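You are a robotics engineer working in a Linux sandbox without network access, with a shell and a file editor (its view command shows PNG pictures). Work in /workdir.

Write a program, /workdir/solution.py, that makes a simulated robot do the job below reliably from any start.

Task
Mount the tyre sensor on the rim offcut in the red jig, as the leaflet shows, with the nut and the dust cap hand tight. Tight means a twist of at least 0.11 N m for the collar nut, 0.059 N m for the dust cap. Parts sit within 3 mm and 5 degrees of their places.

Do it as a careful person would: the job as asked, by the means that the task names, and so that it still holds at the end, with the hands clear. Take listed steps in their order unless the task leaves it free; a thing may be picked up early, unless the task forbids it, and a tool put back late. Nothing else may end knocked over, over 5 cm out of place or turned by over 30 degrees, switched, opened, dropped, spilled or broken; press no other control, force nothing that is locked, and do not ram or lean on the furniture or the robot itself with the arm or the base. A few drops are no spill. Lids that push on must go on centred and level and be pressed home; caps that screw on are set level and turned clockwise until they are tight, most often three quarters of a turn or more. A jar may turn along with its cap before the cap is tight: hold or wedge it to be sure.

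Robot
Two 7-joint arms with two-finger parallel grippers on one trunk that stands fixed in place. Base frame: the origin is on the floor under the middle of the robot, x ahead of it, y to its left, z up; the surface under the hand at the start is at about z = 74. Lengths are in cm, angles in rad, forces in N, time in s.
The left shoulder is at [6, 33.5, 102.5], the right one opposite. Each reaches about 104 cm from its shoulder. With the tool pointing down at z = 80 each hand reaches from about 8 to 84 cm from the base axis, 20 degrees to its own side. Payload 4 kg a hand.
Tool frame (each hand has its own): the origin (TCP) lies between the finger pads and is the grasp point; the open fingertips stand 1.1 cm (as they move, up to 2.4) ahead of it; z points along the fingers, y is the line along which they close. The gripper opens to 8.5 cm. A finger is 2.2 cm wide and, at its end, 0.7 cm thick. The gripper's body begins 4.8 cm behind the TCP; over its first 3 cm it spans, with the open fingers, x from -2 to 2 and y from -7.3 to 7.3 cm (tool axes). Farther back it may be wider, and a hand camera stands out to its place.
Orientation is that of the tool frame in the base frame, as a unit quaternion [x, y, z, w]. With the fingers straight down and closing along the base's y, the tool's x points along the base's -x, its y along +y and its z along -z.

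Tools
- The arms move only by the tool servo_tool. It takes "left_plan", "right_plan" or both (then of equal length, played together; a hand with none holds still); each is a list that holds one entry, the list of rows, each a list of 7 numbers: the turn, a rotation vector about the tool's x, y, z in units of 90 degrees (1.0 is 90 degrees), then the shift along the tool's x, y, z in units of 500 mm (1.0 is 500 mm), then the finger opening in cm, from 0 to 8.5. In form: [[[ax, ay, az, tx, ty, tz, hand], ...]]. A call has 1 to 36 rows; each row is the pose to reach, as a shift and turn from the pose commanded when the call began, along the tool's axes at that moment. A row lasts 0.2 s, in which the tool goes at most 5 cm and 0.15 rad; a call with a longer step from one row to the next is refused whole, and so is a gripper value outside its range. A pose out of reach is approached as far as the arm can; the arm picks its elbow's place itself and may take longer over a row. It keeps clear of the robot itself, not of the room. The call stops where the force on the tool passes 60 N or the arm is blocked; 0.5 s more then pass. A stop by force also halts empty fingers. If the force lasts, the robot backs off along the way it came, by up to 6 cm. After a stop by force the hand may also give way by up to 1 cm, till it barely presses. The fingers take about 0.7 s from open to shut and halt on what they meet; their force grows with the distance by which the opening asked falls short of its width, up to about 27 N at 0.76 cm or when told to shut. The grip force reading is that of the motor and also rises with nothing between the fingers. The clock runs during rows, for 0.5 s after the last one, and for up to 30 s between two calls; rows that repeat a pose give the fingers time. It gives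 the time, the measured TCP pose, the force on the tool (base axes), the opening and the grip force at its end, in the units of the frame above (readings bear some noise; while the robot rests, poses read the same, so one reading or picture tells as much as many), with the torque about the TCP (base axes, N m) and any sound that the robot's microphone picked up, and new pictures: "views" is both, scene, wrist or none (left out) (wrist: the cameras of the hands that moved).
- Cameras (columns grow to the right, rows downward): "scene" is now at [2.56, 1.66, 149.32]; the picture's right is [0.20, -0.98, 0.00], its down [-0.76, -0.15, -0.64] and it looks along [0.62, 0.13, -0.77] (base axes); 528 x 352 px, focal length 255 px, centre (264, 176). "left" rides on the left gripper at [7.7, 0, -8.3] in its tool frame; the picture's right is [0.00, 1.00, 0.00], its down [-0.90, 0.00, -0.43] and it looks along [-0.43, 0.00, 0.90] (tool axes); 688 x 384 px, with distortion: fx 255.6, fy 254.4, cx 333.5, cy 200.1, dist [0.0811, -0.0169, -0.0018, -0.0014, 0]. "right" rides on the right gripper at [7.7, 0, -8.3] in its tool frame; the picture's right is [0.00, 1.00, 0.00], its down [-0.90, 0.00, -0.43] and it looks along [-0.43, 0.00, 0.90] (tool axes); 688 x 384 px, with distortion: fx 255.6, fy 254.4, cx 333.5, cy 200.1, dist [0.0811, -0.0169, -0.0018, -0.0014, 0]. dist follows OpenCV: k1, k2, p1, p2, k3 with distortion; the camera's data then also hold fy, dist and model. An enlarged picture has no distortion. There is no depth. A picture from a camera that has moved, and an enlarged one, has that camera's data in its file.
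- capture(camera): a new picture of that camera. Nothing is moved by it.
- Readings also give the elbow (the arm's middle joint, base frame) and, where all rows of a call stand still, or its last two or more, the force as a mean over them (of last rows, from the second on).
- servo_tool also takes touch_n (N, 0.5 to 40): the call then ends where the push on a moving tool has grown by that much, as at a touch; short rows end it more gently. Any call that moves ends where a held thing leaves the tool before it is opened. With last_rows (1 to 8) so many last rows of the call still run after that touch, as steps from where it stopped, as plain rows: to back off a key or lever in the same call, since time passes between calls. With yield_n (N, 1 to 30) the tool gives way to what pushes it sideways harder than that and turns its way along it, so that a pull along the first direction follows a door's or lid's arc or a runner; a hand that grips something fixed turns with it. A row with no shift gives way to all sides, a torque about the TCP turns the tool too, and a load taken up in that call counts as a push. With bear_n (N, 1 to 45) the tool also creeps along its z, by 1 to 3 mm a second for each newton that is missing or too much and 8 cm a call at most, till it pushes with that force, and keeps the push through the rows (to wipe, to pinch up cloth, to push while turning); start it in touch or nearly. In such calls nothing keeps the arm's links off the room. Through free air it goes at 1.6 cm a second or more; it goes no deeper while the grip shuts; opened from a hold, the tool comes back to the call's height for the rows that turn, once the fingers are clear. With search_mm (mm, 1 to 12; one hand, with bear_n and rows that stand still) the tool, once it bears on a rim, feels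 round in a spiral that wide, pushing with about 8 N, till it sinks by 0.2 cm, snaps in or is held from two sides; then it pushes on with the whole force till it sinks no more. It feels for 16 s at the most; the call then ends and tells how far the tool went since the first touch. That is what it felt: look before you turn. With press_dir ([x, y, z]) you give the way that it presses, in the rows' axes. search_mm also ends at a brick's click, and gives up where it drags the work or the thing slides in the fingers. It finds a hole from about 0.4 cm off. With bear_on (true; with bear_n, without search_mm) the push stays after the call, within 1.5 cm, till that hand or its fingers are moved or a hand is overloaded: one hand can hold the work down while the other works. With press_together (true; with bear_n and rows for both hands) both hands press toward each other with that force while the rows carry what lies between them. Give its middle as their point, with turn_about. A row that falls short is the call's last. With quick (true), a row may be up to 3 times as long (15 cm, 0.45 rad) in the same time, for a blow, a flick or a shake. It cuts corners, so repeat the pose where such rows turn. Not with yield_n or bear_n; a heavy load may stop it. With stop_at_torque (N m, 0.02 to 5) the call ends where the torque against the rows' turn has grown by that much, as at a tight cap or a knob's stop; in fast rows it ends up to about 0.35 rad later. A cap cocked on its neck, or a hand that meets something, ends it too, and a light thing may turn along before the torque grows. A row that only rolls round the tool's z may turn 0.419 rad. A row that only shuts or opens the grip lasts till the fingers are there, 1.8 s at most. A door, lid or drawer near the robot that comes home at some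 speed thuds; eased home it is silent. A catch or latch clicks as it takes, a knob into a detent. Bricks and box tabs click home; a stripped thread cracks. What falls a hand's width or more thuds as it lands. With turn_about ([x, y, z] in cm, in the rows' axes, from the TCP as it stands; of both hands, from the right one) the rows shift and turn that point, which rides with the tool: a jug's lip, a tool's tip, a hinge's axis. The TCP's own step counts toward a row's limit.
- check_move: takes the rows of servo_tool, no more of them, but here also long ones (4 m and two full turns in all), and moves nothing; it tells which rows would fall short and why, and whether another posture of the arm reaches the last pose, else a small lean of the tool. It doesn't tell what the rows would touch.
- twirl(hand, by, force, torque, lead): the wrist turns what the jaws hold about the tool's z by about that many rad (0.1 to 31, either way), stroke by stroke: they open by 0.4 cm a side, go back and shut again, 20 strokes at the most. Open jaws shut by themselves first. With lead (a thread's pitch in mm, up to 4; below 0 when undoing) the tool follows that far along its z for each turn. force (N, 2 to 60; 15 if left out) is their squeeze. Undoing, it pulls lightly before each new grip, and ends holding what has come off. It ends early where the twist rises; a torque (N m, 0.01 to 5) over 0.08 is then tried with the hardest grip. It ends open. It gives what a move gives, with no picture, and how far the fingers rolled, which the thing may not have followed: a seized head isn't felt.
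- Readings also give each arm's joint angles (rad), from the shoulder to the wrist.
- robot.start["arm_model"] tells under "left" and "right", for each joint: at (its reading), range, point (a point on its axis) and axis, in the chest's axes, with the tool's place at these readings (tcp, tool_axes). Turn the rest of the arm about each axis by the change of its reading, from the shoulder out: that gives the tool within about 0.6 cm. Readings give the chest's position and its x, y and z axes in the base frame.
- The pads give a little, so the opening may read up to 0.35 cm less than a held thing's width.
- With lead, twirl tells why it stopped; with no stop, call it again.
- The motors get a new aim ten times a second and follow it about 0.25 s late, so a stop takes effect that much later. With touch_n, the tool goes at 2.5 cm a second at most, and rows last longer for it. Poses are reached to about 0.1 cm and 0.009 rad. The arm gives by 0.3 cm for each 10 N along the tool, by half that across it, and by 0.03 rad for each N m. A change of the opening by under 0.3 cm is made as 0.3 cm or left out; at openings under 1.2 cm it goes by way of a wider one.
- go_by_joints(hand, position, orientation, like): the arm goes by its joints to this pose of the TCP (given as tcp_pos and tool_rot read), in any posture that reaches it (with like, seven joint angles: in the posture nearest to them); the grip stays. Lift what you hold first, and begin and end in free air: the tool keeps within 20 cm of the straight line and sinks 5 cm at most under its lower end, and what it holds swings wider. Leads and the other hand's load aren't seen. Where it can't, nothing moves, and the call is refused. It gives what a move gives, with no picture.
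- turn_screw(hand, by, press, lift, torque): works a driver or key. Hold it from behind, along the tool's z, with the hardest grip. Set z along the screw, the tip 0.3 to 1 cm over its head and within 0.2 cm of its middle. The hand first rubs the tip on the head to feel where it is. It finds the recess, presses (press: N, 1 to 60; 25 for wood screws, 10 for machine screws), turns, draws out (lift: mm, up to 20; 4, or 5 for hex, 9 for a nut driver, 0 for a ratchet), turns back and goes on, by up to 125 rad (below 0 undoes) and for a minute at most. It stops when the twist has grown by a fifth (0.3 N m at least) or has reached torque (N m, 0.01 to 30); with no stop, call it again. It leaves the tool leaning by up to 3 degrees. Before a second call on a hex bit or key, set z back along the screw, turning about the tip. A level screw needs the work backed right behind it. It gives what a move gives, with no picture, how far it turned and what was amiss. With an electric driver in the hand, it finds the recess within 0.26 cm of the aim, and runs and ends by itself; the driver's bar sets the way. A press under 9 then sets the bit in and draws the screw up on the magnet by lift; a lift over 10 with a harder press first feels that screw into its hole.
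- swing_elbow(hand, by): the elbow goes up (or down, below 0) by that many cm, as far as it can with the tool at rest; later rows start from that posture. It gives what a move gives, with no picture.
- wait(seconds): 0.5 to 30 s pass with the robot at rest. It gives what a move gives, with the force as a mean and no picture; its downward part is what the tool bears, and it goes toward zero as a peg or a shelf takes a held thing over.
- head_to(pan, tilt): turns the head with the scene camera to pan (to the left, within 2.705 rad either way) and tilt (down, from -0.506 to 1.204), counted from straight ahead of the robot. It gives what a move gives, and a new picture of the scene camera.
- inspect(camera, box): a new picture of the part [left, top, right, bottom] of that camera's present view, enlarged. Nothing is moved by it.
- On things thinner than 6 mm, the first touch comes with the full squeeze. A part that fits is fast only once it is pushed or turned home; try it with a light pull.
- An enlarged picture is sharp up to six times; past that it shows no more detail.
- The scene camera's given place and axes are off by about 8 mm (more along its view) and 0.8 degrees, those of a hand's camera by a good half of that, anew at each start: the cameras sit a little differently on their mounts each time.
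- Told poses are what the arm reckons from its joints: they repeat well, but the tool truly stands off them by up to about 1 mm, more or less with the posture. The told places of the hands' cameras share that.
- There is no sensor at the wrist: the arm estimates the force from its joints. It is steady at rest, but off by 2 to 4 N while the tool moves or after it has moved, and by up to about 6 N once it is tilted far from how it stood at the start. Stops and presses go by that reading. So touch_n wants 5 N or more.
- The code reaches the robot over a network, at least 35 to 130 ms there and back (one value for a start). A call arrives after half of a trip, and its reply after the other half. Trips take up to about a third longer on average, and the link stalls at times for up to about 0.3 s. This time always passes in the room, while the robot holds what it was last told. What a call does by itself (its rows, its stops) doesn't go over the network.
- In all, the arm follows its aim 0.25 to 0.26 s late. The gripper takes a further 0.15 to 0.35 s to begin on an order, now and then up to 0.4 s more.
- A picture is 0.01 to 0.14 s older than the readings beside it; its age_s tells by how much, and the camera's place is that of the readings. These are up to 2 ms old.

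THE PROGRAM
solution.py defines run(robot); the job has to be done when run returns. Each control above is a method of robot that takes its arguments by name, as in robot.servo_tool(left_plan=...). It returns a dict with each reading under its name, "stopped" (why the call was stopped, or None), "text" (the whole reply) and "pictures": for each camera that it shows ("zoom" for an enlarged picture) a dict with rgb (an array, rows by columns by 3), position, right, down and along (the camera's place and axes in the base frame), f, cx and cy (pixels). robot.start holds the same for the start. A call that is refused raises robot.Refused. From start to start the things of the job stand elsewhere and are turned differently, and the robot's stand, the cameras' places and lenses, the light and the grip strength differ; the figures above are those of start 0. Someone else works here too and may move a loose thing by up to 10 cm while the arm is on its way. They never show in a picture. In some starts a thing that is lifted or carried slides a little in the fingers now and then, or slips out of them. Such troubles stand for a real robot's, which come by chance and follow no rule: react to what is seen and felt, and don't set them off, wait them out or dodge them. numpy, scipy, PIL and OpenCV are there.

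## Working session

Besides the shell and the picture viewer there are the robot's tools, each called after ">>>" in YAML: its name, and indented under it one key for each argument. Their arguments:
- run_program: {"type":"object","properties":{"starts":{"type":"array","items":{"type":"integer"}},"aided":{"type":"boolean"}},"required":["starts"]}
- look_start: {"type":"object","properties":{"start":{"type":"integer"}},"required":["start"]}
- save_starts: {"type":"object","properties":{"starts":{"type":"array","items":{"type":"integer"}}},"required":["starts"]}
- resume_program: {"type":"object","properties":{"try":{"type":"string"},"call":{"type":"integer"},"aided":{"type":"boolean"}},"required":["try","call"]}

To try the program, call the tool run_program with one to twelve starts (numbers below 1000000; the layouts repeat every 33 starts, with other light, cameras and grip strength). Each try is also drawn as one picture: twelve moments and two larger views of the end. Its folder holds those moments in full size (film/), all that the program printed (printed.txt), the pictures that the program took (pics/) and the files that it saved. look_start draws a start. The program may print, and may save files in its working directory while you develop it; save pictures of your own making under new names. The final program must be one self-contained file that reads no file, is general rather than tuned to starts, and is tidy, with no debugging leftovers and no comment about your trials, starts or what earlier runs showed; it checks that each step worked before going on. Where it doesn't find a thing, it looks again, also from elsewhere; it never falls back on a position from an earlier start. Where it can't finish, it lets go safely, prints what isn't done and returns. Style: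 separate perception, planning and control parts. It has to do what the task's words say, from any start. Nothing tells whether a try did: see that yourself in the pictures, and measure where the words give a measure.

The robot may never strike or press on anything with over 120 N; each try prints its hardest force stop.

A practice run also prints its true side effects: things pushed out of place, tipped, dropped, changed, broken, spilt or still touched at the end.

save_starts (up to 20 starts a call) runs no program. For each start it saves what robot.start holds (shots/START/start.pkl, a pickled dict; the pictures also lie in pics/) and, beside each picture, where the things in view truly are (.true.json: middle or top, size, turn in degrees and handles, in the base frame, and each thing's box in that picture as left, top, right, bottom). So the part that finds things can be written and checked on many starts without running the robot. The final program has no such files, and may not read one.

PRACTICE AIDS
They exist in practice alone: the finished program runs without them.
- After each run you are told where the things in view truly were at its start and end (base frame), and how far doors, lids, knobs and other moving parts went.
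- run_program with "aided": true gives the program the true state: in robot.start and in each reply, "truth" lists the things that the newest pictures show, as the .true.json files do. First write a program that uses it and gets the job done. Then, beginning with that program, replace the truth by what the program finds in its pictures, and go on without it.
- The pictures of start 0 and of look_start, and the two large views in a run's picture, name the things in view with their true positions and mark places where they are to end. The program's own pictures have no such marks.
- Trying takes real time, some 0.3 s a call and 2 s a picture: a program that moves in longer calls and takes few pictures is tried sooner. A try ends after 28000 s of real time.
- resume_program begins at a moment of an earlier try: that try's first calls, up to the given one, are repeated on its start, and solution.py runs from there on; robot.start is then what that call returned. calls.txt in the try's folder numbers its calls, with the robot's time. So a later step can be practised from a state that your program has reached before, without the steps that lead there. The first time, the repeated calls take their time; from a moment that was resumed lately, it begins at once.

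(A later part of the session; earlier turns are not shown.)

```bash
cd /workdir && ls && wc -l src/*.py && cat build.sh && cat src/0*.py src/10_geometry.py src/20_models.py
```

```text
build.sh
dev
mont.py
pics
runs
shots
solution.py
src
start0
summ.py
  177 src/10_geometry.py
  182 src/20_models.py
  373 src/30_perception.py
  202 src/40_planning.py
   66 src/50_control.py
  310 src/60_job.py
 1310 total
#!/bin/bash
# usage: build.sh [extra files]; concatenates the sources into solution.py
cd /workdir && cat src/[0-5]*.py "${@:-src/60_job.py}" > solution.py && python3 -c "import ast;ast.parse(open('solution.py').read())" && python3 -c "exec(open('solution.py').read())"
import functools
import itertools
from dataclasses import dataclass

import cv2
import numpy as np
from scipy.optimize import least_squares
from scipy.spatial import ConvexHull
from scipy.spatial.transform import Rotation

# ======================================================================================
# Geometry. Lengths are in cm, angles in rad; a pose is a 4 x 4 matrix.
# ======================================================================================

X, Y, Z = np.eye(3)


def unit(v):
    v = np.asarray(v, float)
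    return v / np.maximum(np.linalg.norm(v, axis=-1, keepdims=True), 1e-12)


def pose(position=(0, 0, 0), axes=np.eye(3)):
    out = np.eye(4)
    out[:3, :3], out[:3, 3] = axes, position
    return out


def shift(x=0.0, y=0.0, z=0.0):
    return pose((x, y, z))


def turn(axis, angle):
    return pose(axes=cv2.Rodrigues(np.asarray(axis, float) * angle)[0])


def nudge(six):
    """The pose given by a shift and a rotation vector."""
    return pose(six[:3], cv2.Rodrigues(np.array(six[3:6], float))[0])


def six_of(p):
    return np.r_[p[:3, 3], Rotation.from_matrix(p[:3, :3]).as_rotvec()]


def inverse(p):
    return pose(-p[:3, :3].T @ p[:3, 3], p[:3, :3].T)


def apply(p, points):
    return np.asarray(points, float) @ p[:3, :3].T + p[:3, 3]


def heading(p):
    return float(np.arctan2(p[1, 0], p[0, 0]))


def lean(p):
    """How far a pose's z axis is off the vertical."""
    return float(np.arccos(np.clip(p[2, 2], -1, 1)))


def wrap(angle, period=2 * np.pi):
    return (angle + period / 2) % period - period / 2


def upright(position, yaw=0.0):
    return shift(*position) @ turn(Z, yaw)


def raised(p, height):
    return shift(z=height) @ p


def distance(a, b):
    return float(np.linalg.norm(a[:3, 3] - b[:3, 3]))


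def swing(start, end):
    """The rotation vector that takes one direction to another by the shortest way."""
    axis = np.cross(start, end)
    return unit(axis) * np.arctan2(np.linalg.norm(axis), np.dot(start, end))


def polygon(radius, z, count):
    angles = np.arange(count) * 2 * np.pi / count
    return np.stack([radius * np.cos(angles), radius * np.sin(angles), np.full(count, float(z))], axis=1)


class Shape:
    """Sample points on the edges of a body, with the convex solids that can hide them."""

    SKIN = 0.02

    def __init__(self, spacing):
        self.spacing = spacing
        self.points, self.tangents, self.radii = np.zeros((0, 3)), np.zeros((0, 3)), np.zeros(0)
        self.faces = np.zeros((0, 2, 3))
        self.solids, self.corners = [], np.zeros((0, 3))

    def _add(self, points, tangents, radius=0.0, faces=0.0):
        for r in ([radius, -radius] if radius else [0.0]):
            self.points = np.vstack([self.points, points])
            self.tangents = np.vstack([self.tangents, np.broadcast_to(tangents, points.shape)])
            self.radii = np.r_[self.radii, np.full(len(points), r)]
            self.faces = np.vstack([self.faces, np.broadcast_to(faces, (len(points), 2, 3))])

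    def line(self, a, b, radius=0.0, faces=0.0):
        """A sharp edge, the outline of a rod, or the rounded edge between faces with these two normals."""
        a, b = np.array(a, float), np.array(b, float)
        count = max(1, int(np.linalg.norm(b - a) / self.spacing + 0.537))
        self._add(a + np.outer((np.arange(count) + 0.5) / count, b - a), unit(b - a), radius, faces)

    def loop(self, points):
        for a, b in zip(points, np.roll(points, -1, axis=0)):
            self.line(a, b)

    def circle(self, radius, z, x=0.0, y=0.0):
        count = max(12, int(2 * np.pi * radius / self.spacing + 0.537))
        ring = polygon(1.0, 0.0, count)
        self._add(radius * ring + (x, y, z), np.cross(Z, ring))

    def solid(self, corners, bevel=0.0):
        corners = np.array(corners, float)
        planes = ConvexHull(corners).equations
        planes = planes[np.unique(planes.round(5), axis=0, return_index=True)[1]]
        self.solids.append(planes + (0, 0, 0, self.SKIN + 0.3 * bevel))
        self.corners = np.vstack([self.corners, corners])

    def prism(self, face, sweep, edges=True):
        face = np.array(face, float)
        self.solid(np.vstack([face, face + sweep]))
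        if edges:
            self.loop(face)
            self.loop(face + sweep)
            for corner in face:
                self.line(corner, corner + sweep)

    def box(self, xs, ys, zs, bevel=0.0, edges=True):
        self.solid(list(itertools.product(xs, ys, zs)), bevel)
        core = [(min(s) + bevel, max(s) - bevel) for s in (xs, ys, zs)]
        for a, b in itertools.combinations(itertools.product(*core), 2):
            across = np.equal(a, b)
            if edges and across.sum() == 2:
                self.line(a, b, bevel, np.diag(np.sign(a - np.mean(core, axis=1)))[across])

    def drum(self, radius, low, high, x=0.0, y=0.0, top_radius=None):
        """An upright cylinder, or with a top radius a cone, without its end circles."""
        self.solid(np.vstack([polygon(radius, low, 16), polygon(top_radius or radius, high, 16)]) + (x, y, 0))
        if top_radius is None:
            self.line((x, y, low), (x, y, high), radius)

    def contour(self, eye, chosen=slice(None)):
        """The edge points as they lie for an eye at this place in the body's frame."""
        points = self.points[chosen]
        return points + self.radii[chosen, None] * unit(np.cross(self.tangents[chosen], points - eye))

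    def on_surface(self, eye):
        """Which of the contour points lie on the part of a rounded edge that really exists."""
        outward = self.contour(eye) - self.points
        return np.all(np.einsum("nk,nfk->nf", outward, self.faces) >= 0, axis=1)

    def hides(self, eye, points):
        """Which points the body hides from the eye, both given in its own frame."""
        hidden = np.zeros(len(points), bool)
        for planes in self.solids:
            start = planes[:, :3] @ eye + planes[:, 3]
            rate = (points - eye) @ planes[:, :3].T
            cut = -start / np.where(np.abs(rate) < 1e-9, 1e-9, rate)
            enter = np.where(rate <= -1e-9, cut, 0.0).max(axis=1)
            leave = np.where(rate > -1e-9, cut, 1.0).min(axis=1)
            hidden |= np.maximum(enter, 0.0) < np.minimum(leave, 1.0)
        return hidden

    def gap(self, points):
        """How far, at least, the nearest of these points is outside the body."""
        return min((points @ planes[:, :3].T + planes[:, 3]).max(axis=1).min() for planes in self.solids)

# ======================================================================================
# Models. A part's frame has its origin in the middle of its underside, with z up.
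# ======================================================================================

JIG_DECK, JIG_POSTS, PIN_SPAN = 1.8, 5.25, 5.1
SENSOR_COLLAR, STEM_TIP = 3.2, 7.2
LABEL = np.array([(-4.0, -3.7, JIG_DECK), (4.0, -3.7, JIG_DECK), (4.0, -2.3, JIG_DECK), (-4.0, -2.3, JIG_DECK)])


def jig_shape():
    shape = Shape(0.3)
    shape.box((-6.5, 6.5), (-4.0, 4.0), (0.0, JIG_DECK), 0.25)
    shape.loop(LABEL)
    wall = ((0.0, JIG_DECK), (0.0, 2.99), (0.15, 3.19), (0.5, 3.19), (0.5, JIG_DECK))
    for end in (-1, 1):
        shape.box((end * 4.3, end * 5.9), (-1.79, 1.79), (JIG_DECK, JIG_POSTS), 0.06)
        shape.drum(0.3, JIG_POSTS, 6.19, end * PIN_SPAN)
        shape.circle(0.3, JIG_POSTS, end * PIN_SPAN)
        shape.circle(0.2, 6.39, end * PIN_SPAN)
        shape.prism([(end * (3.4 + out), -1.25, z) for out, z in wall], (0, 2.5, 0))
        for side in (-1, 1):
            shape.prism([(end * 2.65, side * (0.75 + out), z) for out, z in wall], (end * 0.75, 0, 0))
    return shape


def sensor_shape():
    shape = Shape(0.15)
    arc = [(2.62 + 0.69 * np.cos(a), 2.26 + 0.69 * np.sin(a)) for a in np.linspace(0, np.pi / 2, 5)]
    profile = [(3.31, 0.0)] + arc
    profile += [(-x, z) for x, z in profile[::-1]]
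    shape.prism([(x, -0.69, z) for x, z in profile], (0, 1.38, 0), edges=False)
    for side in (-1, 1):
        shape.loop([(x, side * 0.69, z) for x, z in profile])
        shape.line((side * 3.31, -0.69, 0), (side * 3.31, 0.69, 0))
    for radius, low, high in ((0.75, 2.95, SENSOR_COLLAR), (0.458, SENSOR_COLLAR, 5.87), (0.376, 6.0, 7.1)):
        shape.drum(radius, low, high)
        shape.circle(radius, low)
    shape.drum(0.376, 7.1, STEM_TIP, top_radius=0.3)
    for radius, z in ((0.75, SENSOR_COLLAR), (0.376, 7.1), (0.3, STEM_TIP)):
        shape.circle(radius, z)
    return shape


def grommet_shape():
    shape = Shape(0.1)
    for radius, low, high in ((0.95, 0.0, 0.25), (0.66, 0.25, 0.71)):
        shape.drum(radius, low, high)
        shape.circle(radius, low)
        shape.circle(radius, high)
    shape.circle(0.48, 0.0)
    shape.circle(0.48, 0.71)
    return shape


def rim_shape():
    shape = Shape(0.3)
    plate = ((-2.37, 0.0), (-2.37, 0.4), (2.35, 0.4), (2.5, 0.0))
    bend = ((2.35, 0.4), (2.8, 0.8), (3.2, 0.65), (2.5, 0.0))
    lip = ((2.8, 0.8), (2.8, 1.95), (3.0, 2.1), (3.2, 1.95), (3.2, 0.65))
    for face in (plate, bend, lip):
        shape.prism([(-6.19, y, z) for y, z in face], (12.38, 0, 0), edges=False)
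    profile = plate[:3] + lip + plate[3:]
    for y, z in profile:
        shape.line((-6.19, y, z), (6.19, y, z))
    for end in (-1, 1):
        shape.loop([(end * 6.19, y, z) for y, z in profile])
    for x, radius in ((-PIN_SPAN, 0.39), (0.0, 0.72), (PIN_SPAN, 0.39)):
        shape.circle(radius, 0.0, x)
        shape.circle(radius, 0.4, x)
    return shape


def nut_shape():
    shape = Shape(0.1)
    shape.drum(0.945, 0.0, 0.17)
    shape.prism(polygon(0.814, 0.22, 6), (0, 0, 1.65))
    for radius, z in ((0.945, 0.0), (0.945, 0.17), (0.49, 0.0), (0.49, 1.87)):
        shape.circle(radius, z)
    return shape


def cap_shape():
    shape = Shape(0.08)
    shape.drum(0.646, 0.0, 1.4)
    shape.drum(0.646, 1.4, 1.56, top_radius=0.5)
    for radius, z in ((0.646, 0.0), (0.646, 1.4), (0.5, 1.56), (0.4, 0.0)):
        shape.circle(radius, z)
    return shape


def tip_lead(opening):
    """How far the fingertips stand ahead of the TCP at this opening."""
    return float(np.sqrt(5.75**2 - (opening / 2 - 0.55) ** 2) - 3.3)


@functools.lru_cache(maxsize=64)
def hand_shape(opening):
    """The hand in the tool frame. Only the pads have edges; the rest hides things and takes up room."""
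    shape = Shape(0.15)
    tip = tip_lead(opening)
    pad = ((-1.1, 3.75), (-1.1, 1.4), (-0.75, 0.0), (0.75, 0.0), (1.1, 1.4), (1.1, 3.75))
    back = ((0.7, 0.6), (1.25, 0.7), (1.75, 3.8), (0.7, 3.8))
    links = ((0.05, 3.7), (1.75, 3.4), (3.2, 4.6), (3.2, 9.0), (0.6 - opening / 2, 9.0))
    for side in (-1, 1):
        shape.prism([(x, side * opening / 2, tip - up) for x, up in pad], (0, side * 0.75, 0))
        for half, face in ((0.9, back), (2.0, links)):
            shape.prism([(-half, side * (opening / 2 + out), tip - up) for out, up in face], (2 * half, 0, 0), False)
    shape.box((-2.0, 2.0), (-3.0, 3.0), (-8.0, -4.8), edges=False)
    shape.box((-3.9, 3.9), (-4.3, 4.3), (-14.0, -7.8), edges=False)
    shape.box((-6.8, -3.9), (-2.2, 2.2), (-15.0, -8.0), edges=False)
    shape.box((-4.7, 8.0), (-4.7, 4.7), (-31.0, -14.0), edges=False)
    return shape


def camera_shape():
    shape = Shape(1.0)
    shape.box((6.0, 10.6), (-1.8, 1.8), (-12.0, -7.4), edges=False)
    return shape


CAMERA_BODY = camera_shape()


@dataclass(frozen=True, eq=False)
class Part:
    name: str
    shape: Shape
    colour: str
    cover: float  # the least share of that colour around its middle
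    turns: int  # how often it looks the same in a full turn about its z; 0 if it is round
    seat: float = 0.0  # the height of its underside in the jig's frame once it is set in place
    entry: float = JIG_DECK + STEM_TIP  # that height where it first meets what is there
    hold: tuple = (0.0, 0.0, 0.0)  # the point that goes between the pads, which close along the part's y
    width: float = 0.0  # its width there
    depth: float = 0.0  # how far the fingertips reach past that point
    pitch: float = 0.0  # the lean of the fingers that it is best held with
    fallen: tuple = ()  # the angles about its x at which it can lie after a fall

    def middle(self):
        return (self.shape.corners.min(axis=0) + self.shape.corners.max(axis=0)) / 2

    def radius(self):
        return float(np.linalg.norm(self.shape.corners - self.middle, axis=1).max())

    def resting(self, roll):
        """Its pose when rolled by this angle, on the plane z = 0 with its middle over the origin."""
        rolled = turn(X, roll)
        x, y, _ = apply(rolled, self.middle)
        return shift(-x, -y, -apply(rolled, self.shape.corners)[:, 2].min()) @ rolled

    def yaws(self, roll):
        """The headings to try when looking for it."""
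        turns = self.turns if abs(np.sin(roll)) < 0.1 else 1
        step = min(0.26, 2 * self.shape.spacing / self.radius)
        return np.arange(0, 2 * np.pi / turns, step) if turns else [0.0]


JIG = Part("jig", jig_shape(), "red", 0.35, 1)
SENSOR = Part("sensor", sensor_shape(), "black", 0.4, 2, seat=JIG_DECK, entry=3.19,
              hold=(0, 0, 2.0), width=1.38, depth=0.7, fallen=(np.pi / 2,))
GROMMET = Part("grommet", grommet_shape(), "orange", 0.25, 0, seat=JIG_DECK + SENSOR_COLLAR,
               hold=(0, 0, 0.12), width=1.9, depth=0.35, pitch=0.3, fallen=(np.pi,))
RIM = Part("rim", rim_shape(), "grey", 0.6, 1, seat=JIG_POSTS,
           hold=(0, 0.41, 0.3), width=5.57, depth=0.55, fallen=(-1.57, -2.82))
NUT = Part("collar nut", nut_shape(), "grey", 0.25, 6, seat=6.38,
           hold=(0, 0, 1.25), width=1.41, depth=0.5, pitch=0.2, fallen=(1.71, np.pi))
CAP = Part("dust cap", cap_shape(), "green", 0.35, 0, seat=8.23,
           hold=(0, 0, 0.9), width=1.29, depth=0.45, pitch=0.1, fallen=(np.pi / 2, np.pi))
ORDER = (SENSOR, GROMMET, RIM, NUT, CAP)


@dataclass(frozen=True)
class Thread:
    lead: float  # in mm
    home: float  # the height of the part's underside in the jig's frame once it is screwed down
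    torque: float  # in N m, with a good margin over what counts as tight


THREADS = {NUT: Thread(1.0, 5.75, 0.16), CAP: Thread(0.8, 8.05, 0.10)}cat: 'src/0*.py': No such file or directory
```

```bash
cd /workdir && cat src/30_perception.py
```

```text
# ======================================================================================
# Perception: the parts' edges are matched with the pictures of the left hand's camera.
# ======================================================================================


def tool_pose(reply, side):
    return pose(reply[side + "_tcp_pos"], Rotation.from_quat(reply[side + "_tool_rot"]).as_matrix())


def camera_pose(picture):
    axes = np.stack([picture["right"], picture["down"], picture["along"]], axis=1)
    return pose(picture["position"], Rotation.from_matrix(axes).as_matrix())


class Lens:
    """Turns points in the camera's frame into pixels, and pixels into rays."""

    def __init__(self, picture):
        self.focal = np.array([picture["f"], picture.get("fy", picture["f"])], float)
        self.centre = np.array([picture["cx"], picture["cy"]], float) - 0.5
        self.dist = np.array(picture.get("dist", np.zeros(5)), float)
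        self.size = np.array(picture["rgb"].shape[1::-1])

    def _bend(self, flat):
        x, y = flat.T
        k1, k2, p1, p2, k3 = self.dist
        r2 = np.minimum(x * x + y * y, 3.0)
        gain = r2 * (k1 + r2 * (k2 + r2 * k3))
        return np.stack([x * gain + 2 * p1 * x * y + p2 * (r2 + 2 * x * x),
                         y * gain + 2 * p2 * x * y + p1 * (r2 + 2 * y * y)], axis=1)

    def pixels(self, local):
        flat = local[:, :2] / np.maximum(local[:, 2:], 1e-3)
        return (flat + self._bend(flat) if self.dist.any() else flat) * self.focal + self.centre

    def rays(self, pixels):
        bent = flat = (np.asarray(pixels, float) - self.centre) / self.focal
        for _ in range(5):
            flat = bent - self._bend(flat)
        return np.c_[flat, np.ones(len(flat))]


class View(Lens):
    """One picture, with the tool's pose and opening when it was taken."""

    def __init__(self, picture, eye, opening):
        super().__init__(picture)
        self.eye, self.opening = eye, round(float(opening), 2)
        self.tool = camera_pose(picture) @ inverse(eye.told_mount)
        self.rgb = np.ascontiguousarray(picture["rgb"][..., :3]).astype(np.float32)
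        self.tone = cv2.GaussianBlur(np.log(self.rgb + 25.0), (0, 0), 1.0)
        red, green, blue = cv2.split(cv2.GaussianBlur(np.log(self.rgb + 8.0), (0, 0), 1.0))
        self.chroma = np.dstack([red - blue, green - (red + blue) / 2])
        self._fields = {}

    @property
    def camera(self):
        return self.tool @ self.eye.mount

    @property
    def hand(self):
        return hand_shape(self.opening), self.tool

    def project(self, points):
        return self.pixels(apply(inverse(self.camera), np.atleast_2d(points)))

    def ground(self, pixels, height):
        """Where the rays through these pixels meet a level plane."""
        camera = self.camera
        rays = self.rays(pixels) @ camera[:3, :3].T
        return camera[:3, 3] + rays * (height - camera[2, 3]) / np.minimum(rays[:, 2:], -0.05)

    def scale(self, point):
        """Pixels to the cm at this point."""
        return self.focal[0] / max(apply(inverse(self.camera), point)[2], 5.0)

    def coloured(self, colour):
        """The pixels of one colour, told by how they differ from the board's blue."""
        warm, green = cv2.split(self.chroma - self.eye.board_chroma)
        plain, light = np.abs(green) < 0.15, self.tone[..., 1]
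        blue, grey = plain & (warm < 0.22), plain & (warm > 0.22) & (warm < 0.87)
        return {
            "blue": blue,
            "grey": grey,
            "black": grey & (light < np.median(light[blue] if blue.any() else light) - 0.15),
            "wood": plain & (warm > 0.87) & (warm < 1.45),
            "red": (warm > 1.0) & (green < -0.23),
            "orange": (warm > 1.3) & (green > -0.23),
            "green": (warm < 0.95) & (green > 0.2),
        }[colour]

    def field(self, shrink):
        """The edges of the picture made smaller, as complex numbers: their firmness and twice their direction."""
        if shrink not in self._fields:
            small = cv2.resize(self.rgb, None, fx=1 / shrink, fy=1 / shrink, interpolation=cv2.INTER_AREA)
            tone = cv2.GaussianBlur(np.log(small + 25.0), (0, 0), 0.7)
            slope = (cv2.Sobel(tone, -1, 1, 0) + 1j * cv2.Sobel(tone, -1, 0, 1)) / 8
            field = (slope**2).sum(axis=2) / ((np.abs(slope) ** 2).sum(axis=2) + 0.04**2)
            self._fields[shrink] = field.astype(np.complex64)
        return self._fields[shrink]

    def edges_across(self, pixels, normals, reach):
        """The clearest edges along each normal: how far off they lie, and how clear they are."""
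        steps = np.arange(-reach - 2, reach + 3)
        along = normals[:, ::-1] * (1, -1)
        profile = 0
        for side in (-2.0, 0.0, 2.0):
            at = ((pixels + side * along)[:, None] + steps[:, None] * normals[:, None]).astype(np.float32)
            profile += cv2.remap(self.tone, at[..., 0], at[..., 1], cv2.INTER_LINEAR, None, cv2.BORDER_REPLICATE) / 3
        slope = np.linalg.norm(profile[:, 2:] - profile[:, :-2], axis=2) / 2
        a, b, c = slope[:, :-2], slope[:, 1:-1], slope[:, 2:]
        peak = (b >= a) & (b > c)
        where = steps[2:-2] + np.where(peak, 0.5 * (a - c) / np.minimum(a - 2 * b + c, -1e-9), 0)
        strength = peak * b**2 / (b**2 + 0.04**2) * (1 + np.minimum(b / 0.3, 1)) / 2
        best = np.argsort(-strength, axis=1)[:, :6]
        return np.take_along_axis(where, best, 1), np.take_along_axis(strength, best, 1)


@dataclass
class Sight:
    """A body as one view should show it. Others are (shape, pose) pairs that may hide it."""

    view: View
    shape: Shape
    place: np.ndarray
    others: tuple = ()

    def outline(self, chosen):
        local = inverse(self.view.camera) @ self.place
        return self.view.pixels(apply(local, self.shape.contour(inverse(local)[:3, 3], chosen)))

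    def visible(self):
        """The edge points in plain view: their numbers, their pixels and the normals there."""
        view, shape, camera = self.view, self.shape, self.view.camera
        local = inverse(camera) @ self.place
        eye = inverse(local)[:3, 3]
        points = shape.contour(eye)
        seen = apply(local, points)
        pixels = view.pixels(seen)
        run = view.pixels(apply(local, points + 0.01 * shape.tangents)) - pixels
        good = shape.on_surface(eye) & (seen[:, 2] > 1) & np.all((pixels > 4) & (pixels < view.size - 5), axis=1)
        good &= np.linalg.norm(run, axis=1) * seen[:, 2] > 0.002 * view.focal[0]
        for body, place in ((shape, self.place), *self.others):
            back = inverse(place) @ camera
            good[good] = ~body.hides(back[:3, 3], apply(back, seen[good]))
        chosen = np.flatnonzero(good)
        return chosen, pixels[chosen], unit(run[chosen, ::-1] * (1, -1))

    def shrink(self, fineness=1.0):
        """By how much to make the picture smaller so that a pixel is about a step between edge points."""
        pixels = 0.7 * self.shape.spacing * self.view.scale(self.place[:3, 3]) / fineness
        return max(round(2 * pixels) / 2, 1.0)

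    def scores(self, moves, shrink):
        """How well the picture's edges run along the outline, from 0 to 1, when that is moved by these pixels."""
        _, pixels, normals = self.visible()
        field = self.view.field(shrink)
        spots = np.rint((pixels + 0.5) / shrink - 0.5).astype(int) + np.rint(moves / shrink).astype(int)[:, None]
        found = field[np.clip(spots[..., 1], 0, field.shape[0] - 1), np.clip(spots[..., 0], 0, field.shape[1] - 1)]
        wanted = (normals[:, 0] - 1j * normals[:, 1]) ** 2
        return (found @ wanted.astype(np.complex64)).real / max(len(pixels), 0.2 * len(self.shape.points))

    def score(self):
        return float(self.scores(np.zeros((1, 2)), self.shrink(2.5))[0])


def fit(sights_for, spread, reaches):
    """The small numbers, each expected within its spread of zero, that lay these sights' outlines on the edges."""
    spread = np.array(spread, float)
    x, free = np.zeros(len(spread)), np.flatnonzero(spread)
    prior = 1 / spread[free] ** 2
    for reach in reaches:
        sights = sights_for(x)
        picks = [sight.visible() for sight in sights]
        found = [s.view.edges_across(p[1], p[2], reach) for s, p in zip(sights, picks) if len(p[0])]
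        if not found:
            break
        where, strength = (np.vstack(column) for column in zip(*found))
        slopes = np.stack([
            np.concatenate([np.sum((s.outline(p[0]) - p[1]) * p[2], axis=1) for s, p in zip(sights_for(x + dx), picks)])
            for dx in 1e-5 * np.eye(len(x))[free]], axis=1) / 1e-5
        step = np.zeros(len(free))
        for sigma in np.geomspace(reach / 2, max(reach / 6, 0.6), 12):
            likeness = strength * np.exp(-0.5 * ((where - (slopes @ step)[:, None]) / sigma) ** 2)
            share = 0.25 * likeness / (likeness.sum(axis=1, keepdims=True) + 0.1)
            firmness = slopes.T @ (slopes * share.sum(axis=1, keepdims=True)) + np.diag(prior)
            step = np.linalg.solve(firmness, slopes.T @ (share * where).sum(axis=1) - prior * x[free])
        x[free] += step
    return x


def refine(views, part, guess, spread, others=(), riders=(), axes=np.eye(3), reaches=(8, 4, 3)):
    """The part's pose fitted to the views, as (score, pose). The spread is along and about the given axes.

    Riders are (shape, pose in the part's frame) pairs that move with it; others only hide it.
    """
    middle = pose(apply(guess, part.middle), axes)

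    def sights_for(x):
        place = middle @ nudge(x) @ inverse(middle) @ guess
        bodies = [(part.shape, place)] + [(shape, place @ inner) for shape, inner in riders]
        return [Sight(view, *body, (view.hand, *others, *bodies[:k], *bodies[k + 1:]))
                for view in views for k, body in enumerate(bodies)]

    sights = sights_for(fit(sights_for, spread, reaches))
    return float(np.mean([sight.score() for sight in sights[::len(riders) + 1]])), sights[0].place


def best_first(found):
    return sorted(found, key=lambda item: -item[0])


def likely_pixels(view, part, height, allowed):
    """Pixels amid enough of the part's colour, and their places on a level plane, as far as those are allowed."""
    centre = view.ground([view.size / 2], height)[0]
    shrink = Sight(view, part.shape, shift(*centre)).shrink()
    mask = cv2.resize(view.coloured(part.colour).astype(np.float32), None, fx=1 / shrink, fy=1 / shrink,
                      interpolation=cv2.INTER_AREA)
    girth = np.sort(np.ptp(part.shape.corners, axis=0))[:2].mean()
    share = cv2.GaussianBlur(mask, (0, 0), 0.3 * girth * view.scale(centre) / shrink)
    pixels = (np.argwhere(share > part.cover)[:, ::-1] + 0.5) * shrink - 0.5
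    points = view.ground(pixels, height)
    hand, tool = view.hand
    keep = allowed(points)
    keep[keep] = ~hand.hides(view.eye.mount[:3, 3], apply(inverse(tool), points[keep]))
    return pixels[keep], points[keep], shrink


def sightings(view, part, floor, allowed, rolls=(0.0,), others=()):
    """The poses in which the part may be resting at about this height in one view, as (score, pose), best first."""
    rough = []
    pixels, points, shrink = likely_pixels(view, part, floor + part.middle[2], allowed)
    cells = np.unique(np.floor((points[:, :2] - points[:1, :2]) / 5 + 0.5), axis=0, return_inverse=True)[1].ravel()
    for cell, roll in itertools.product(np.unique(cells), rolls):
        spots, centre, rest = pixels[cells == cell], points[cells == cell].mean(axis=0), part.resting(roll)
        lift = apply(rest, part.middle)[2]
        anchor = spots[np.argmin(np.linalg.norm(points[cells == cell] - centre, axis=1))]
        best = (0.0,)
        for yaw in part.yaws(roll):
            place = shift(*view.ground([anchor], floor + lift)[0]) @ upright((0, 0, -lift), yaw) @ rest
            scores = Sight(view, part.shape, place).scores(spots - anchor, shrink)
            best = max(best, (scores.max(), yaw, scores.argmax()))
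        if best[0] > 0:
            middle = view.ground([spots[best[2]]], floor + lift)[0]
            rough.append((best[0], shift(*middle) @ upright((0, 0, -lift), best[1]) @ rest))
    reach = int(np.clip(3 * shrink, 4, 16))
    return best_first(refine([view], part, place, (0.3, 0.3, 0.3, 0.02, 0.02, 0.1), others,
                             reaches=(reach, reach // 2 + 1, 3)) for _, place in best_first(rough)[:4])


def near(point, radius):
    return lambda points: np.linalg.norm((points - point)[:, :2], axis=1) < radius


def triangulated(views, part, places):
    """The first of the poses, moved to where the views' rays through the part's middle pass closest."""
    eyes = [view.camera[:3, 3] for view in views]
    rays = [unit(apply(place, part.middle) - eye) for place, eye in zip(places, eyes)]
    across = [np.eye(3) - np.outer(ray, ray) for ray in rays]
    middle = np.linalg.solve(sum(across), sum(a @ eye for a, eye in zip(across, eyes)))
    return shift(*(middle - apply(places[0], part.middle))) @ places[0]


def held_pose(view, part, expected):
    """The part's pose in the tool frame, as (score, pose). It may have slid or swung between the pads."""
    pivot = apply(expected, part.hold)
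    ray = unit(pivot - view.eye.mount[:3, 3])
    shrink = Sight(view, part.shape, view.tool @ expected).shrink()
    slides = np.outer(np.arange(-1.5, 1.5, 0.5 * part.shape.spacing), np.cross(Y, ray))
    moves = view.project(apply(view.tool, pivot + slides)) - view.project(apply(view.tool, pivot))
    rough = []
    for depth, angle in itertools.product((-0.6, 0.0, 0.6), np.arange(-8, 9) * min(0.08, 0.3 / part.radius)):
        held = shift(*(pivot + depth * ray)) @ turn(Y, angle) @ shift(*-pivot) @ expected
        scores = Sight(view, part.shape, view.tool @ held, (view.hand,)).scores(moves, shrink)
        rough.append((scores.max(), shift(*slides[scores.argmax()]) @ held))
    spread = (0.3, 0.05, 0.3, 0.01, 0.06, 0.04)
    found = [refine([view], part, view.tool @ held, spread, axes=view.tool[:3, :3], reaches=(10, 5, 3))
             for held in [expected] + [held for _, held in best_first(rough)[:3]]]
    score, place = max(found[1:], key=lambda item: item[0])
    score, place = found[0] if found[0][0] > score - 0.02 else (score, place)
    return score, inverse(view.tool) @ place


def facing_front(views, jig):
    """The jig's pose or its half turn: the one whose FRONT label lies where the views show white on the red."""
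    spots = np.linspace(0.2, 0.8, 15)[:, None] * (LABEL[1] - LABEL[0]) + LABEL[0] + (0, 0.15, 0)

    def whiteness(place):
        pixels = [np.clip(view.project(apply(place, spots)).astype(int), 0, view.size - 1) for view in views]
        return np.mean([view.chroma[p[:, 1], p[:, 0], 1] for view, p in zip(views, pixels)])

    return max(jig, jig @ turn(Z, np.pi), key=whiteness)


def blue_ground(view, level):
    """Points on the outline of the board, as far as the view shows it."""
    mask = cv2.morphologyEx(view.coloured("blue").astype(np.uint8), cv2.MORPH_OPEN, np.ones((5, 5)))
    outlines = cv2.findContours(mask, cv2.RETR_EXTERNAL, cv2.CHAIN_APPROX_NONE)[0]
    return view.ground(max(outlines, key=cv2.contourArea)[::5, 0], level)


def pegs_and_holders(view, level):
    """Points over whatever is wooden in the view."""
    mask = cv2.morphologyEx(view.coloured("wood").astype(np.uint8), cv2.MORPH_OPEN, np.ones((3, 3)))
    points = view.ground(np.argwhere(mask)[:, ::-1], level + 0.6)
    return np.unique(np.round(points / 0.3), axis=0) * 0.3


class Eye:
    """The left hand's camera: takes views, and knows how it truly sits on the hand."""

    def __init__(self, robot, arm):
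        self.robot, self.arm = robot, arm
        picture = robot.start["pictures"][arm.side]
        self.lens = Lens(picture)
        self.mount = self.told_mount = inverse(arm.pose) @ camera_pose(picture)
        self.board_chroma = np.zeros(2, np.float32)

    def whole(self):
        return View(self.robot.capture(camera=self.arm.side)["pictures"][self.arm.side], self, self.arm.width)

    def zoom(self, box):
        reply = self.robot.inspect(camera=self.arm.side, box=[int(round(edge)) for edge in box])
        return View(reply["pictures"]["zoom"], self, self.arm.width)

    def look(self, points, margin):
        """An enlarged view that takes in these points with a margin in cm."""
        local = apply(inverse(self.arm.pose @ self.mount), np.atleast_2d(points))
        pixels, size = self.lens.pixels(local), self.lens.size
        extent = np.ptp(pixels, axis=0) + 2 * margin * self.lens.focal / local[:, 2].mean()
        half = size / 2 * np.clip((extent / size).max(), 1 / 6, 0.95)
        middle = np.clip((pixels.min(axis=0) + pixels.max(axis=0)) / 2, half, size - half)
        return self.zoom([*(middle - half), *(middle + half)])

    def balance(self, view):
        """Take the board's blue in this light as the measure for all colours; tells whether the board shows."""
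        blue = view.chroma[view.chroma[..., 0] < -0.2]
        if len(blue) > 5000:
            self.board_chroma = np.median(blue, axis=0)
        return len(blue) > 5000

    def calibrate(self, views, places):
        """Fit the camera's mount to views of the jig from all round and of the pads. Gives (score, jig's pose)."""
        corners = JIG.shape.corners[:24]
        seen = [apply(inverse(view.camera) @ place, corners) for view, place in zip(views, places)]
        first = upright(places[0][:3, 3], heading(places[0]))
        spread = np.array([0.5] * 3 + [0.01] * 3 + [1.0] * 3 + [0.05])

        def model(x):
            return self.told_mount @ nudge(x[:6]), first @ upright(x[6:9], x[9])

        def misses(x):
            mount, jig = model(x)
            gaps = [view.pixels(apply(inverse(view.tool @ mount) @ jig, corners)) - view.pixels(points)
                    for view, points in zip(views, seen)]
            return np.r_[np.ravel(gaps) / 8, x / spread]

        rough = least_squares(misses, np.zeros(10), loss="soft_l1").x

        def sights_for(x):
            mount, jig = model(rough + x[:10])
            sights = []
            for view, slack in zip(views, x[10:].reshape(-1, 3)):
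                back = view.camera @ inverse(view.tool @ mount)
                hand = (view.hand[0], back @ view.tool)
                sights += [Sight(view, JIG.shape, back @ shift(*slack) @ jig, (hand,))]  #PADS
            return sights

        x = fit(sights_for, np.r_[spread, np.full(3 * len(views), 0.03)], (8, 4, 3))
        score = float(np.mean([sight.score() for sight in sights_for(x) if sight.shape is JIG.shape]))
        self.mount, jig = model(rough + x[:10])
        return score, jig
```

```bash
cd /workdir && cat src/40_planning.py src/50_control.py
```

```text
# ======================================================================================
# Planning: where the arm reaches, how to take a part and how to set it down.
# ======================================================================================

TOOL_DOWN = turn(Y, np.pi)


class Trouble(Exception):
    """A step did not go as planned."""


def tool_at(coordinates):
    """The tool pose for x, y, z, a lean about the base's x and y, and a yaw about the tool's own axis."""
    return nudge([*coordinates[:5], 0.0]) @ turn(Z, coordinates[5]) @ TOOL_DOWN


def tool_axes(yaw, pitch=0.0):
    """Fingers down with a level closing line; a pitch leans the fingertips toward the camera's side."""
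    return turn(Z, yaw) @ TOOL_DOWN @ turn(Y, pitch)


class Reach:
    """What one arm can get to with its elbow up."""

    SPARE = 0.9

    def __init__(self, start, side):
        model = start["arm_model"][side]
        chest = pose(start["chest position"], np.transpose(start["chest axes"]))
        self.shoulder, elbow, wrist = apply(chest, model["point"])[[1, 3, 5]]
        self.upper, self.fore = np.linalg.norm(elbow - self.shoulder), np.linalg.norm(wrist - elbow)
        self.hand = np.linalg.norm(apply(chest, model["tcp"]) - wrist)
        self.span = self.upper + self.fore - self.SPARE
        self.bend = model["range"][5][1]

    def bearing(self, point):
        return float(np.arctan2(*(point - self.shoulder)[1::-1]))

    def wrist(self, tool):
        """The wrist as seen from the shoulder."""
        return tool[:3, 3] - self.hand * tool[:3, 2] - self.shoulder

    def coordinates(self, tool):
        """The inverse of tool_at, with the yaw that lies within the wrist's roll."""
        tilt = swing(-Z, tool[:3, 2])
        yaw = heading(turn(-tilt, 1.0) @ tool @ TOOL_DOWN)
        middle = self.bearing(tool[:3, 3]) + np.pi
        return np.r_[tool[:3, 3], tilt[:2], middle + wrap(yaw - middle)]

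    def roll(self, tool):
        """How far the wrist is rolled from the middle of its range."""
        return self.coordinates(tool)[5] - self.bearing(tool[:3, 3]) - np.pi

    def drawn_in(self, tool):
        """The pose itself, or the one at its height that is just within reach."""
        x, y, z = self.wrist(tool)
        share = min(np.sqrt(max((self.span + 0.3) ** 2 - z**2, 0.0)) / np.hypot(x, y), 1.0) - 1
        return shift(share * x, share * y) @ tool

    def strain(self, tool):
        """0 for an easy pose, more as the arm nears a limit, and infinite beyond one."""
        wrist = self.wrist(tool)
        length = np.linalg.norm(wrist)
        if length > self.span:
            return np.inf
        fold = np.arccos((length**2 + self.fore**2 - self.upper**2) / (2 * length * self.fore))
        forearm = apply(turn(unit(np.cross(Z, wrist)), fold), wrist / length)
        bend, roll = np.arccos(np.clip(forearm @ tool[:3, 2], -1, 1)), abs(self.roll(tool))
        if bend > self.bend - 0.12 or roll > np.pi - 0.42:
            return np.inf
        return max(length - self.span + 1.5, 0) * 0.3 + max(0.3 - bend, 0) + 0.05 * roll**2


class Scene:
    """What is known of the workplace."""

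    TRAVEL = 14.5

    def __init__(self, level):
        self.level = level
        self.board = None
        self.clutter = np.zeros((0, 3))
        self.jig = None
        self.loose, self.seated = {}, {}

    def add_board(self, points):
        points = points[:, :2] if self.board is None else np.vstack([self.board.points, points[:, :2]])
        self.board = ConvexHull(points)

    def beyond_board(self, points):
        return (points[:, :2] @ self.board.equations[:, :2].T + self.board.equations[:, 2]).max(axis=1)

    def in_work_area(self, points):
        """On the board, or on the table beside it or in front of it; the leaflet stands behind it."""
        return (self.beyond_board(points) < 15) & (points[:, 0] < self.board.max_bound[0])

    def bodies(self, but=()):
        """The (shape, pose) pairs of all that has been found."""
        places = {**self.loose, **{part: self.jig @ inner for part, inner in self.seated.items()}, JIG: self.jig}
        return [(part.shape, place) for part, place in places.items() if part not in but and place is not None]

    def seat(self, part):
        """Where the part belongs. The grommet, the nut and the cap follow the stem as the sensor stands."""
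        if part in (SENSOR, RIM):
            return self.jig @ shift(z=part.seat)
        return self.jig @ self.seated[SENSOR] @ shift(z=part.seat - SENSOR.seat)

    def room(self, tool, opening, but=(), floor=None):
        """The gap between the hand and the nearest of the board, the leaflet and the things found."""
        hand = hand_shape(round(opening, 2))
        corners = apply(tool, np.vstack([hand.corners, hand.points, CAMERA_BODY.corners]))
        heights = corners[:, 2] - (self.level if floor is None else floor)
        gaps = [heights.min() + 0.1, (self.board.max_bound[0] + 0.6 + 0.4 * heights - corners[:, 0]).min()]
        for shape, place in self.bodies(but):
            if distance(tool, place) < 22:
                points = apply(inverse(tool) @ place, shape.contour(np.zeros(3)))
                gaps += [hand.gap(points), CAMERA_BODY.gap(points), shape.gap(apply(inverse(place), corners))]
        return min(gaps)

    def clutter_room(self, tool, opening, middle):
        """The gap between the fingers and the wooden pegs and holders, apart from one under this point."""
        points = self.clutter[near(middle, 8)(self.clutter) & ~near(middle, 1.1)(self.clutter)]
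        points = np.vstack([points, points + (0, 0, 0.7), [middle + 50]])
        return hand_shape(round(opening, 2)).gap(apply(inverse(tool), points))


def open_width(part):
    return part.width + (1.9 if part is RIM else 1.4)


def grasp_on(part, spin, pitch):
    """The tool's pose in the part's frame."""
    return shift(*part.hold) @ tool_axes(spin, pitch) @ shift(z=part.depth - tip_lead(part.width))


def spins(count):
    count = count or 24
    return np.arange(count) * 2 * np.pi / count


def crowding(gap):
    return 1.5 * max(0.8 - gap, 0)


class Planner:
    PITCHES = (-0.25, -0.12, 0.0, 0.1, 0.2, 0.3, 0.42, 0.52, 0.62)

    def __init__(self, reach, scene):
        self.reach, self.scene = reach, scene

    def overhead(self, mount, point, height, aside=0.0):
        """A tool pose with the camera looking straight down from this height over the board."""
        axes = tool_axes(self.reach.bearing(point) + np.pi, np.arccos(mount[2, 2]))
        camera = np.r_[point[:2], self.scene.level + height] + aside * axes[:3, 1]
        return shift(*(camera - apply(axes, mount[:3, 3]))) @ axes

    def stations(self, mount):
        """Poses from which to look over the whole board, each seeing what the fingers hide in another."""
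        yield self.square_on(mount, (58.0, 7.0), 37)
        for offset in ((-12, -15), (-12, 15), (-2, -12), (-2, 12), (-24, 0)):
            board = self.scene.board
            middle = (63.0, 7.0) if board is None else (board.min_bound + board.max_bound) / 2
            yield self.square_on(mount, np.add(middle, offset), 33)

    def square_on(self, mount, spot, height):
        axes = tool_axes(np.pi, np.arccos(mount[2, 2]))
        return shift(*(np.r_[spot, self.scene.level + height] - apply(axes, mount[:3, 3]))) @ axes

    def around(self, point, roll, pitch, back=13.5):
        """A tool pose that shows this point just ahead of the fingers, with the wrist rolled from its middle."""
        return shift(*point) @ tool_axes(self.reach.bearing(point) + np.pi + roll, pitch) @ shift(-1.0, 0, -back)

    def placing(self, part, held):
        """The best (cost, the part's pose) for setting it on the jig when it is held like this."""
        seat, options = self.scene.seat(part), []
        for spin in spins(0 if part is NUT else part.turns):
            target = seat @ turn(Z, spin)
            tool = target @ inverse(held)
            cost = self.reach.strain(tool) + self.reach.strain(raised(tool, part.entry + 1.0 - part.seat))
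            if np.isfinite(cost):
                gap = min(self.scene.room(tool, opening, (part,)) for opening in (part.width, open_width(part)))
                options.append((cost + 2 * crowding(gap), target))
        return min(options, key=lambda option: option[0], default=(np.inf, None))

    def taking(self, part, place):
        """The best grasp on a part that stands at this place, such that it can also be set on the jig."""
        options, opening, middle = [], open_width(part), apply(place, part.middle)
        for spin, pitch in itertools.product(spins(2 if part is RIM else part.turns), self.PITCHES):
            grasp = grasp_on(part, spin, pitch)
            tool = place @ grasp
            cost = 3 * abs(pitch - part.pitch) + self.reach.strain(tool) + self.reach.strain(raised(tool, 3.0))
            if np.isfinite(cost):
                gap = self.scene.room(tool, opening, (part,), min(place[2, 3], self.scene.level))
                if gap > 0.05:
                    options.append((cost + crowding(gap) + crowding(self.scene.clutter_room(tool, opening, middle)), grasp))
        options.sort(key=lambda option: option[0])
        cost, grasp = min(((cost + self.placing(part, inverse(grasp))[0], grasp) for cost, grasp in options[:12]),
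                          key=lambda option: option[0], default=(np.inf, None))
        if not np.isfinite(cost):
            raise Trouble(f"there is no way to take the {part.name}")
        return grasp

# ======================================================================================
# Control: one arm, moved along straight lines.
# ======================================================================================


class Arm:
    """Sends rows to one arm and keeps track of the pose that they are counted from."""

    ROWS, ROW_TURN = 18, 0.14

    def __init__(self, robot, side):
        self.robot, self.side = robot, side
        self.reach = Reach(robot.start, side)
        self._read(robot.start)
        self.aim, self.opening = self.pose, min(self.width, 8.5)

    def _read(self, reply):
        self.pose = tool_pose(reply, self.side)
        self.width = float(reply[self.side + "_width"])
        self.force = np.array(reply[self.side + "_contact_force"], float)
        self.stopped = reply["stopped"]
        return reply

    def play(self, poses, **options):
        """Run through the poses in one call; tells whether it got to the end."""
        steps = [six_of(inverse(self.aim) @ p) for p in poses]
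        rows = [[*map(float, s[3:] / (np.pi / 2)), *map(float, s[:3] / 50), float(self.opening)] for s in steps]
        self._read(self.robot.servo_tool(**{self.side + "_plan": [rows]}, views="none", **options))
        if self.stopped:
            self.aim = self.pose
        else:
            slack = six_of(inverse(poses[-1]) @ self.pose)
            self.aim = poses[-1] @ nudge(0.25 * slack * (np.linalg.norm(slack[:3]) < 0.12))
        return not self.stopped

    def _line(self, start, goal, step):
        """Poses from one to the other, rolling the way round that the wrist allows."""
        start, end = self.reach.coordinates(start), self.reach.coordinates(goal)
        change = end - start
        angle = np.hypot(*change[3:5]) + abs(change[5])
        count = int(np.ceil(max(np.linalg.norm(change[:3]) / step, angle / self.ROW_TURN, 1)))
        return [tool_at(start + change * k / count) for k in range(1, count + 1)]

    def move(self, *goals, step=4.0, settle=False):
        """Go through free air, by these poses."""
        poses = [self.reach.drawn_in(p) for a, b in zip((self.aim, *goals), goals) for p in self._line(a, b, step)]
        poses += poses[-1:] * (2 * settle)
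        for first in range(0, len(poses), self.ROWS):
            if not self.play(poses[first:first + self.ROWS]):
                raise Trouble(self.stopped)

    def feel(self, goal, force=7.0, step=0.3):
        """Go slowly till the goal or a touch; tells whether it got to the goal."""
        poses = self._line(self.aim, goal, step) + [goal]
        return all(self.play(poses[k:k + self.ROWS], touch_n=force) for k in range(0, len(poses), self.ROWS))

    def grip(self, opening):
        self.opening = float(np.clip(opening, 0.0, 8.5))
        self.play([self.aim])

    def twirl(self, angle, thread):
        """Screw on what stands between the fingers; tells whether the twist rose to the thread's torque."""
        self._read(self.robot.twirl(hand=self.side, by=angle, lead=thread.lead, torque=thread.torque))
        self.aim, self.opening = self.pose, self.width
        return "torque asked" in (self.stopped or "")
```

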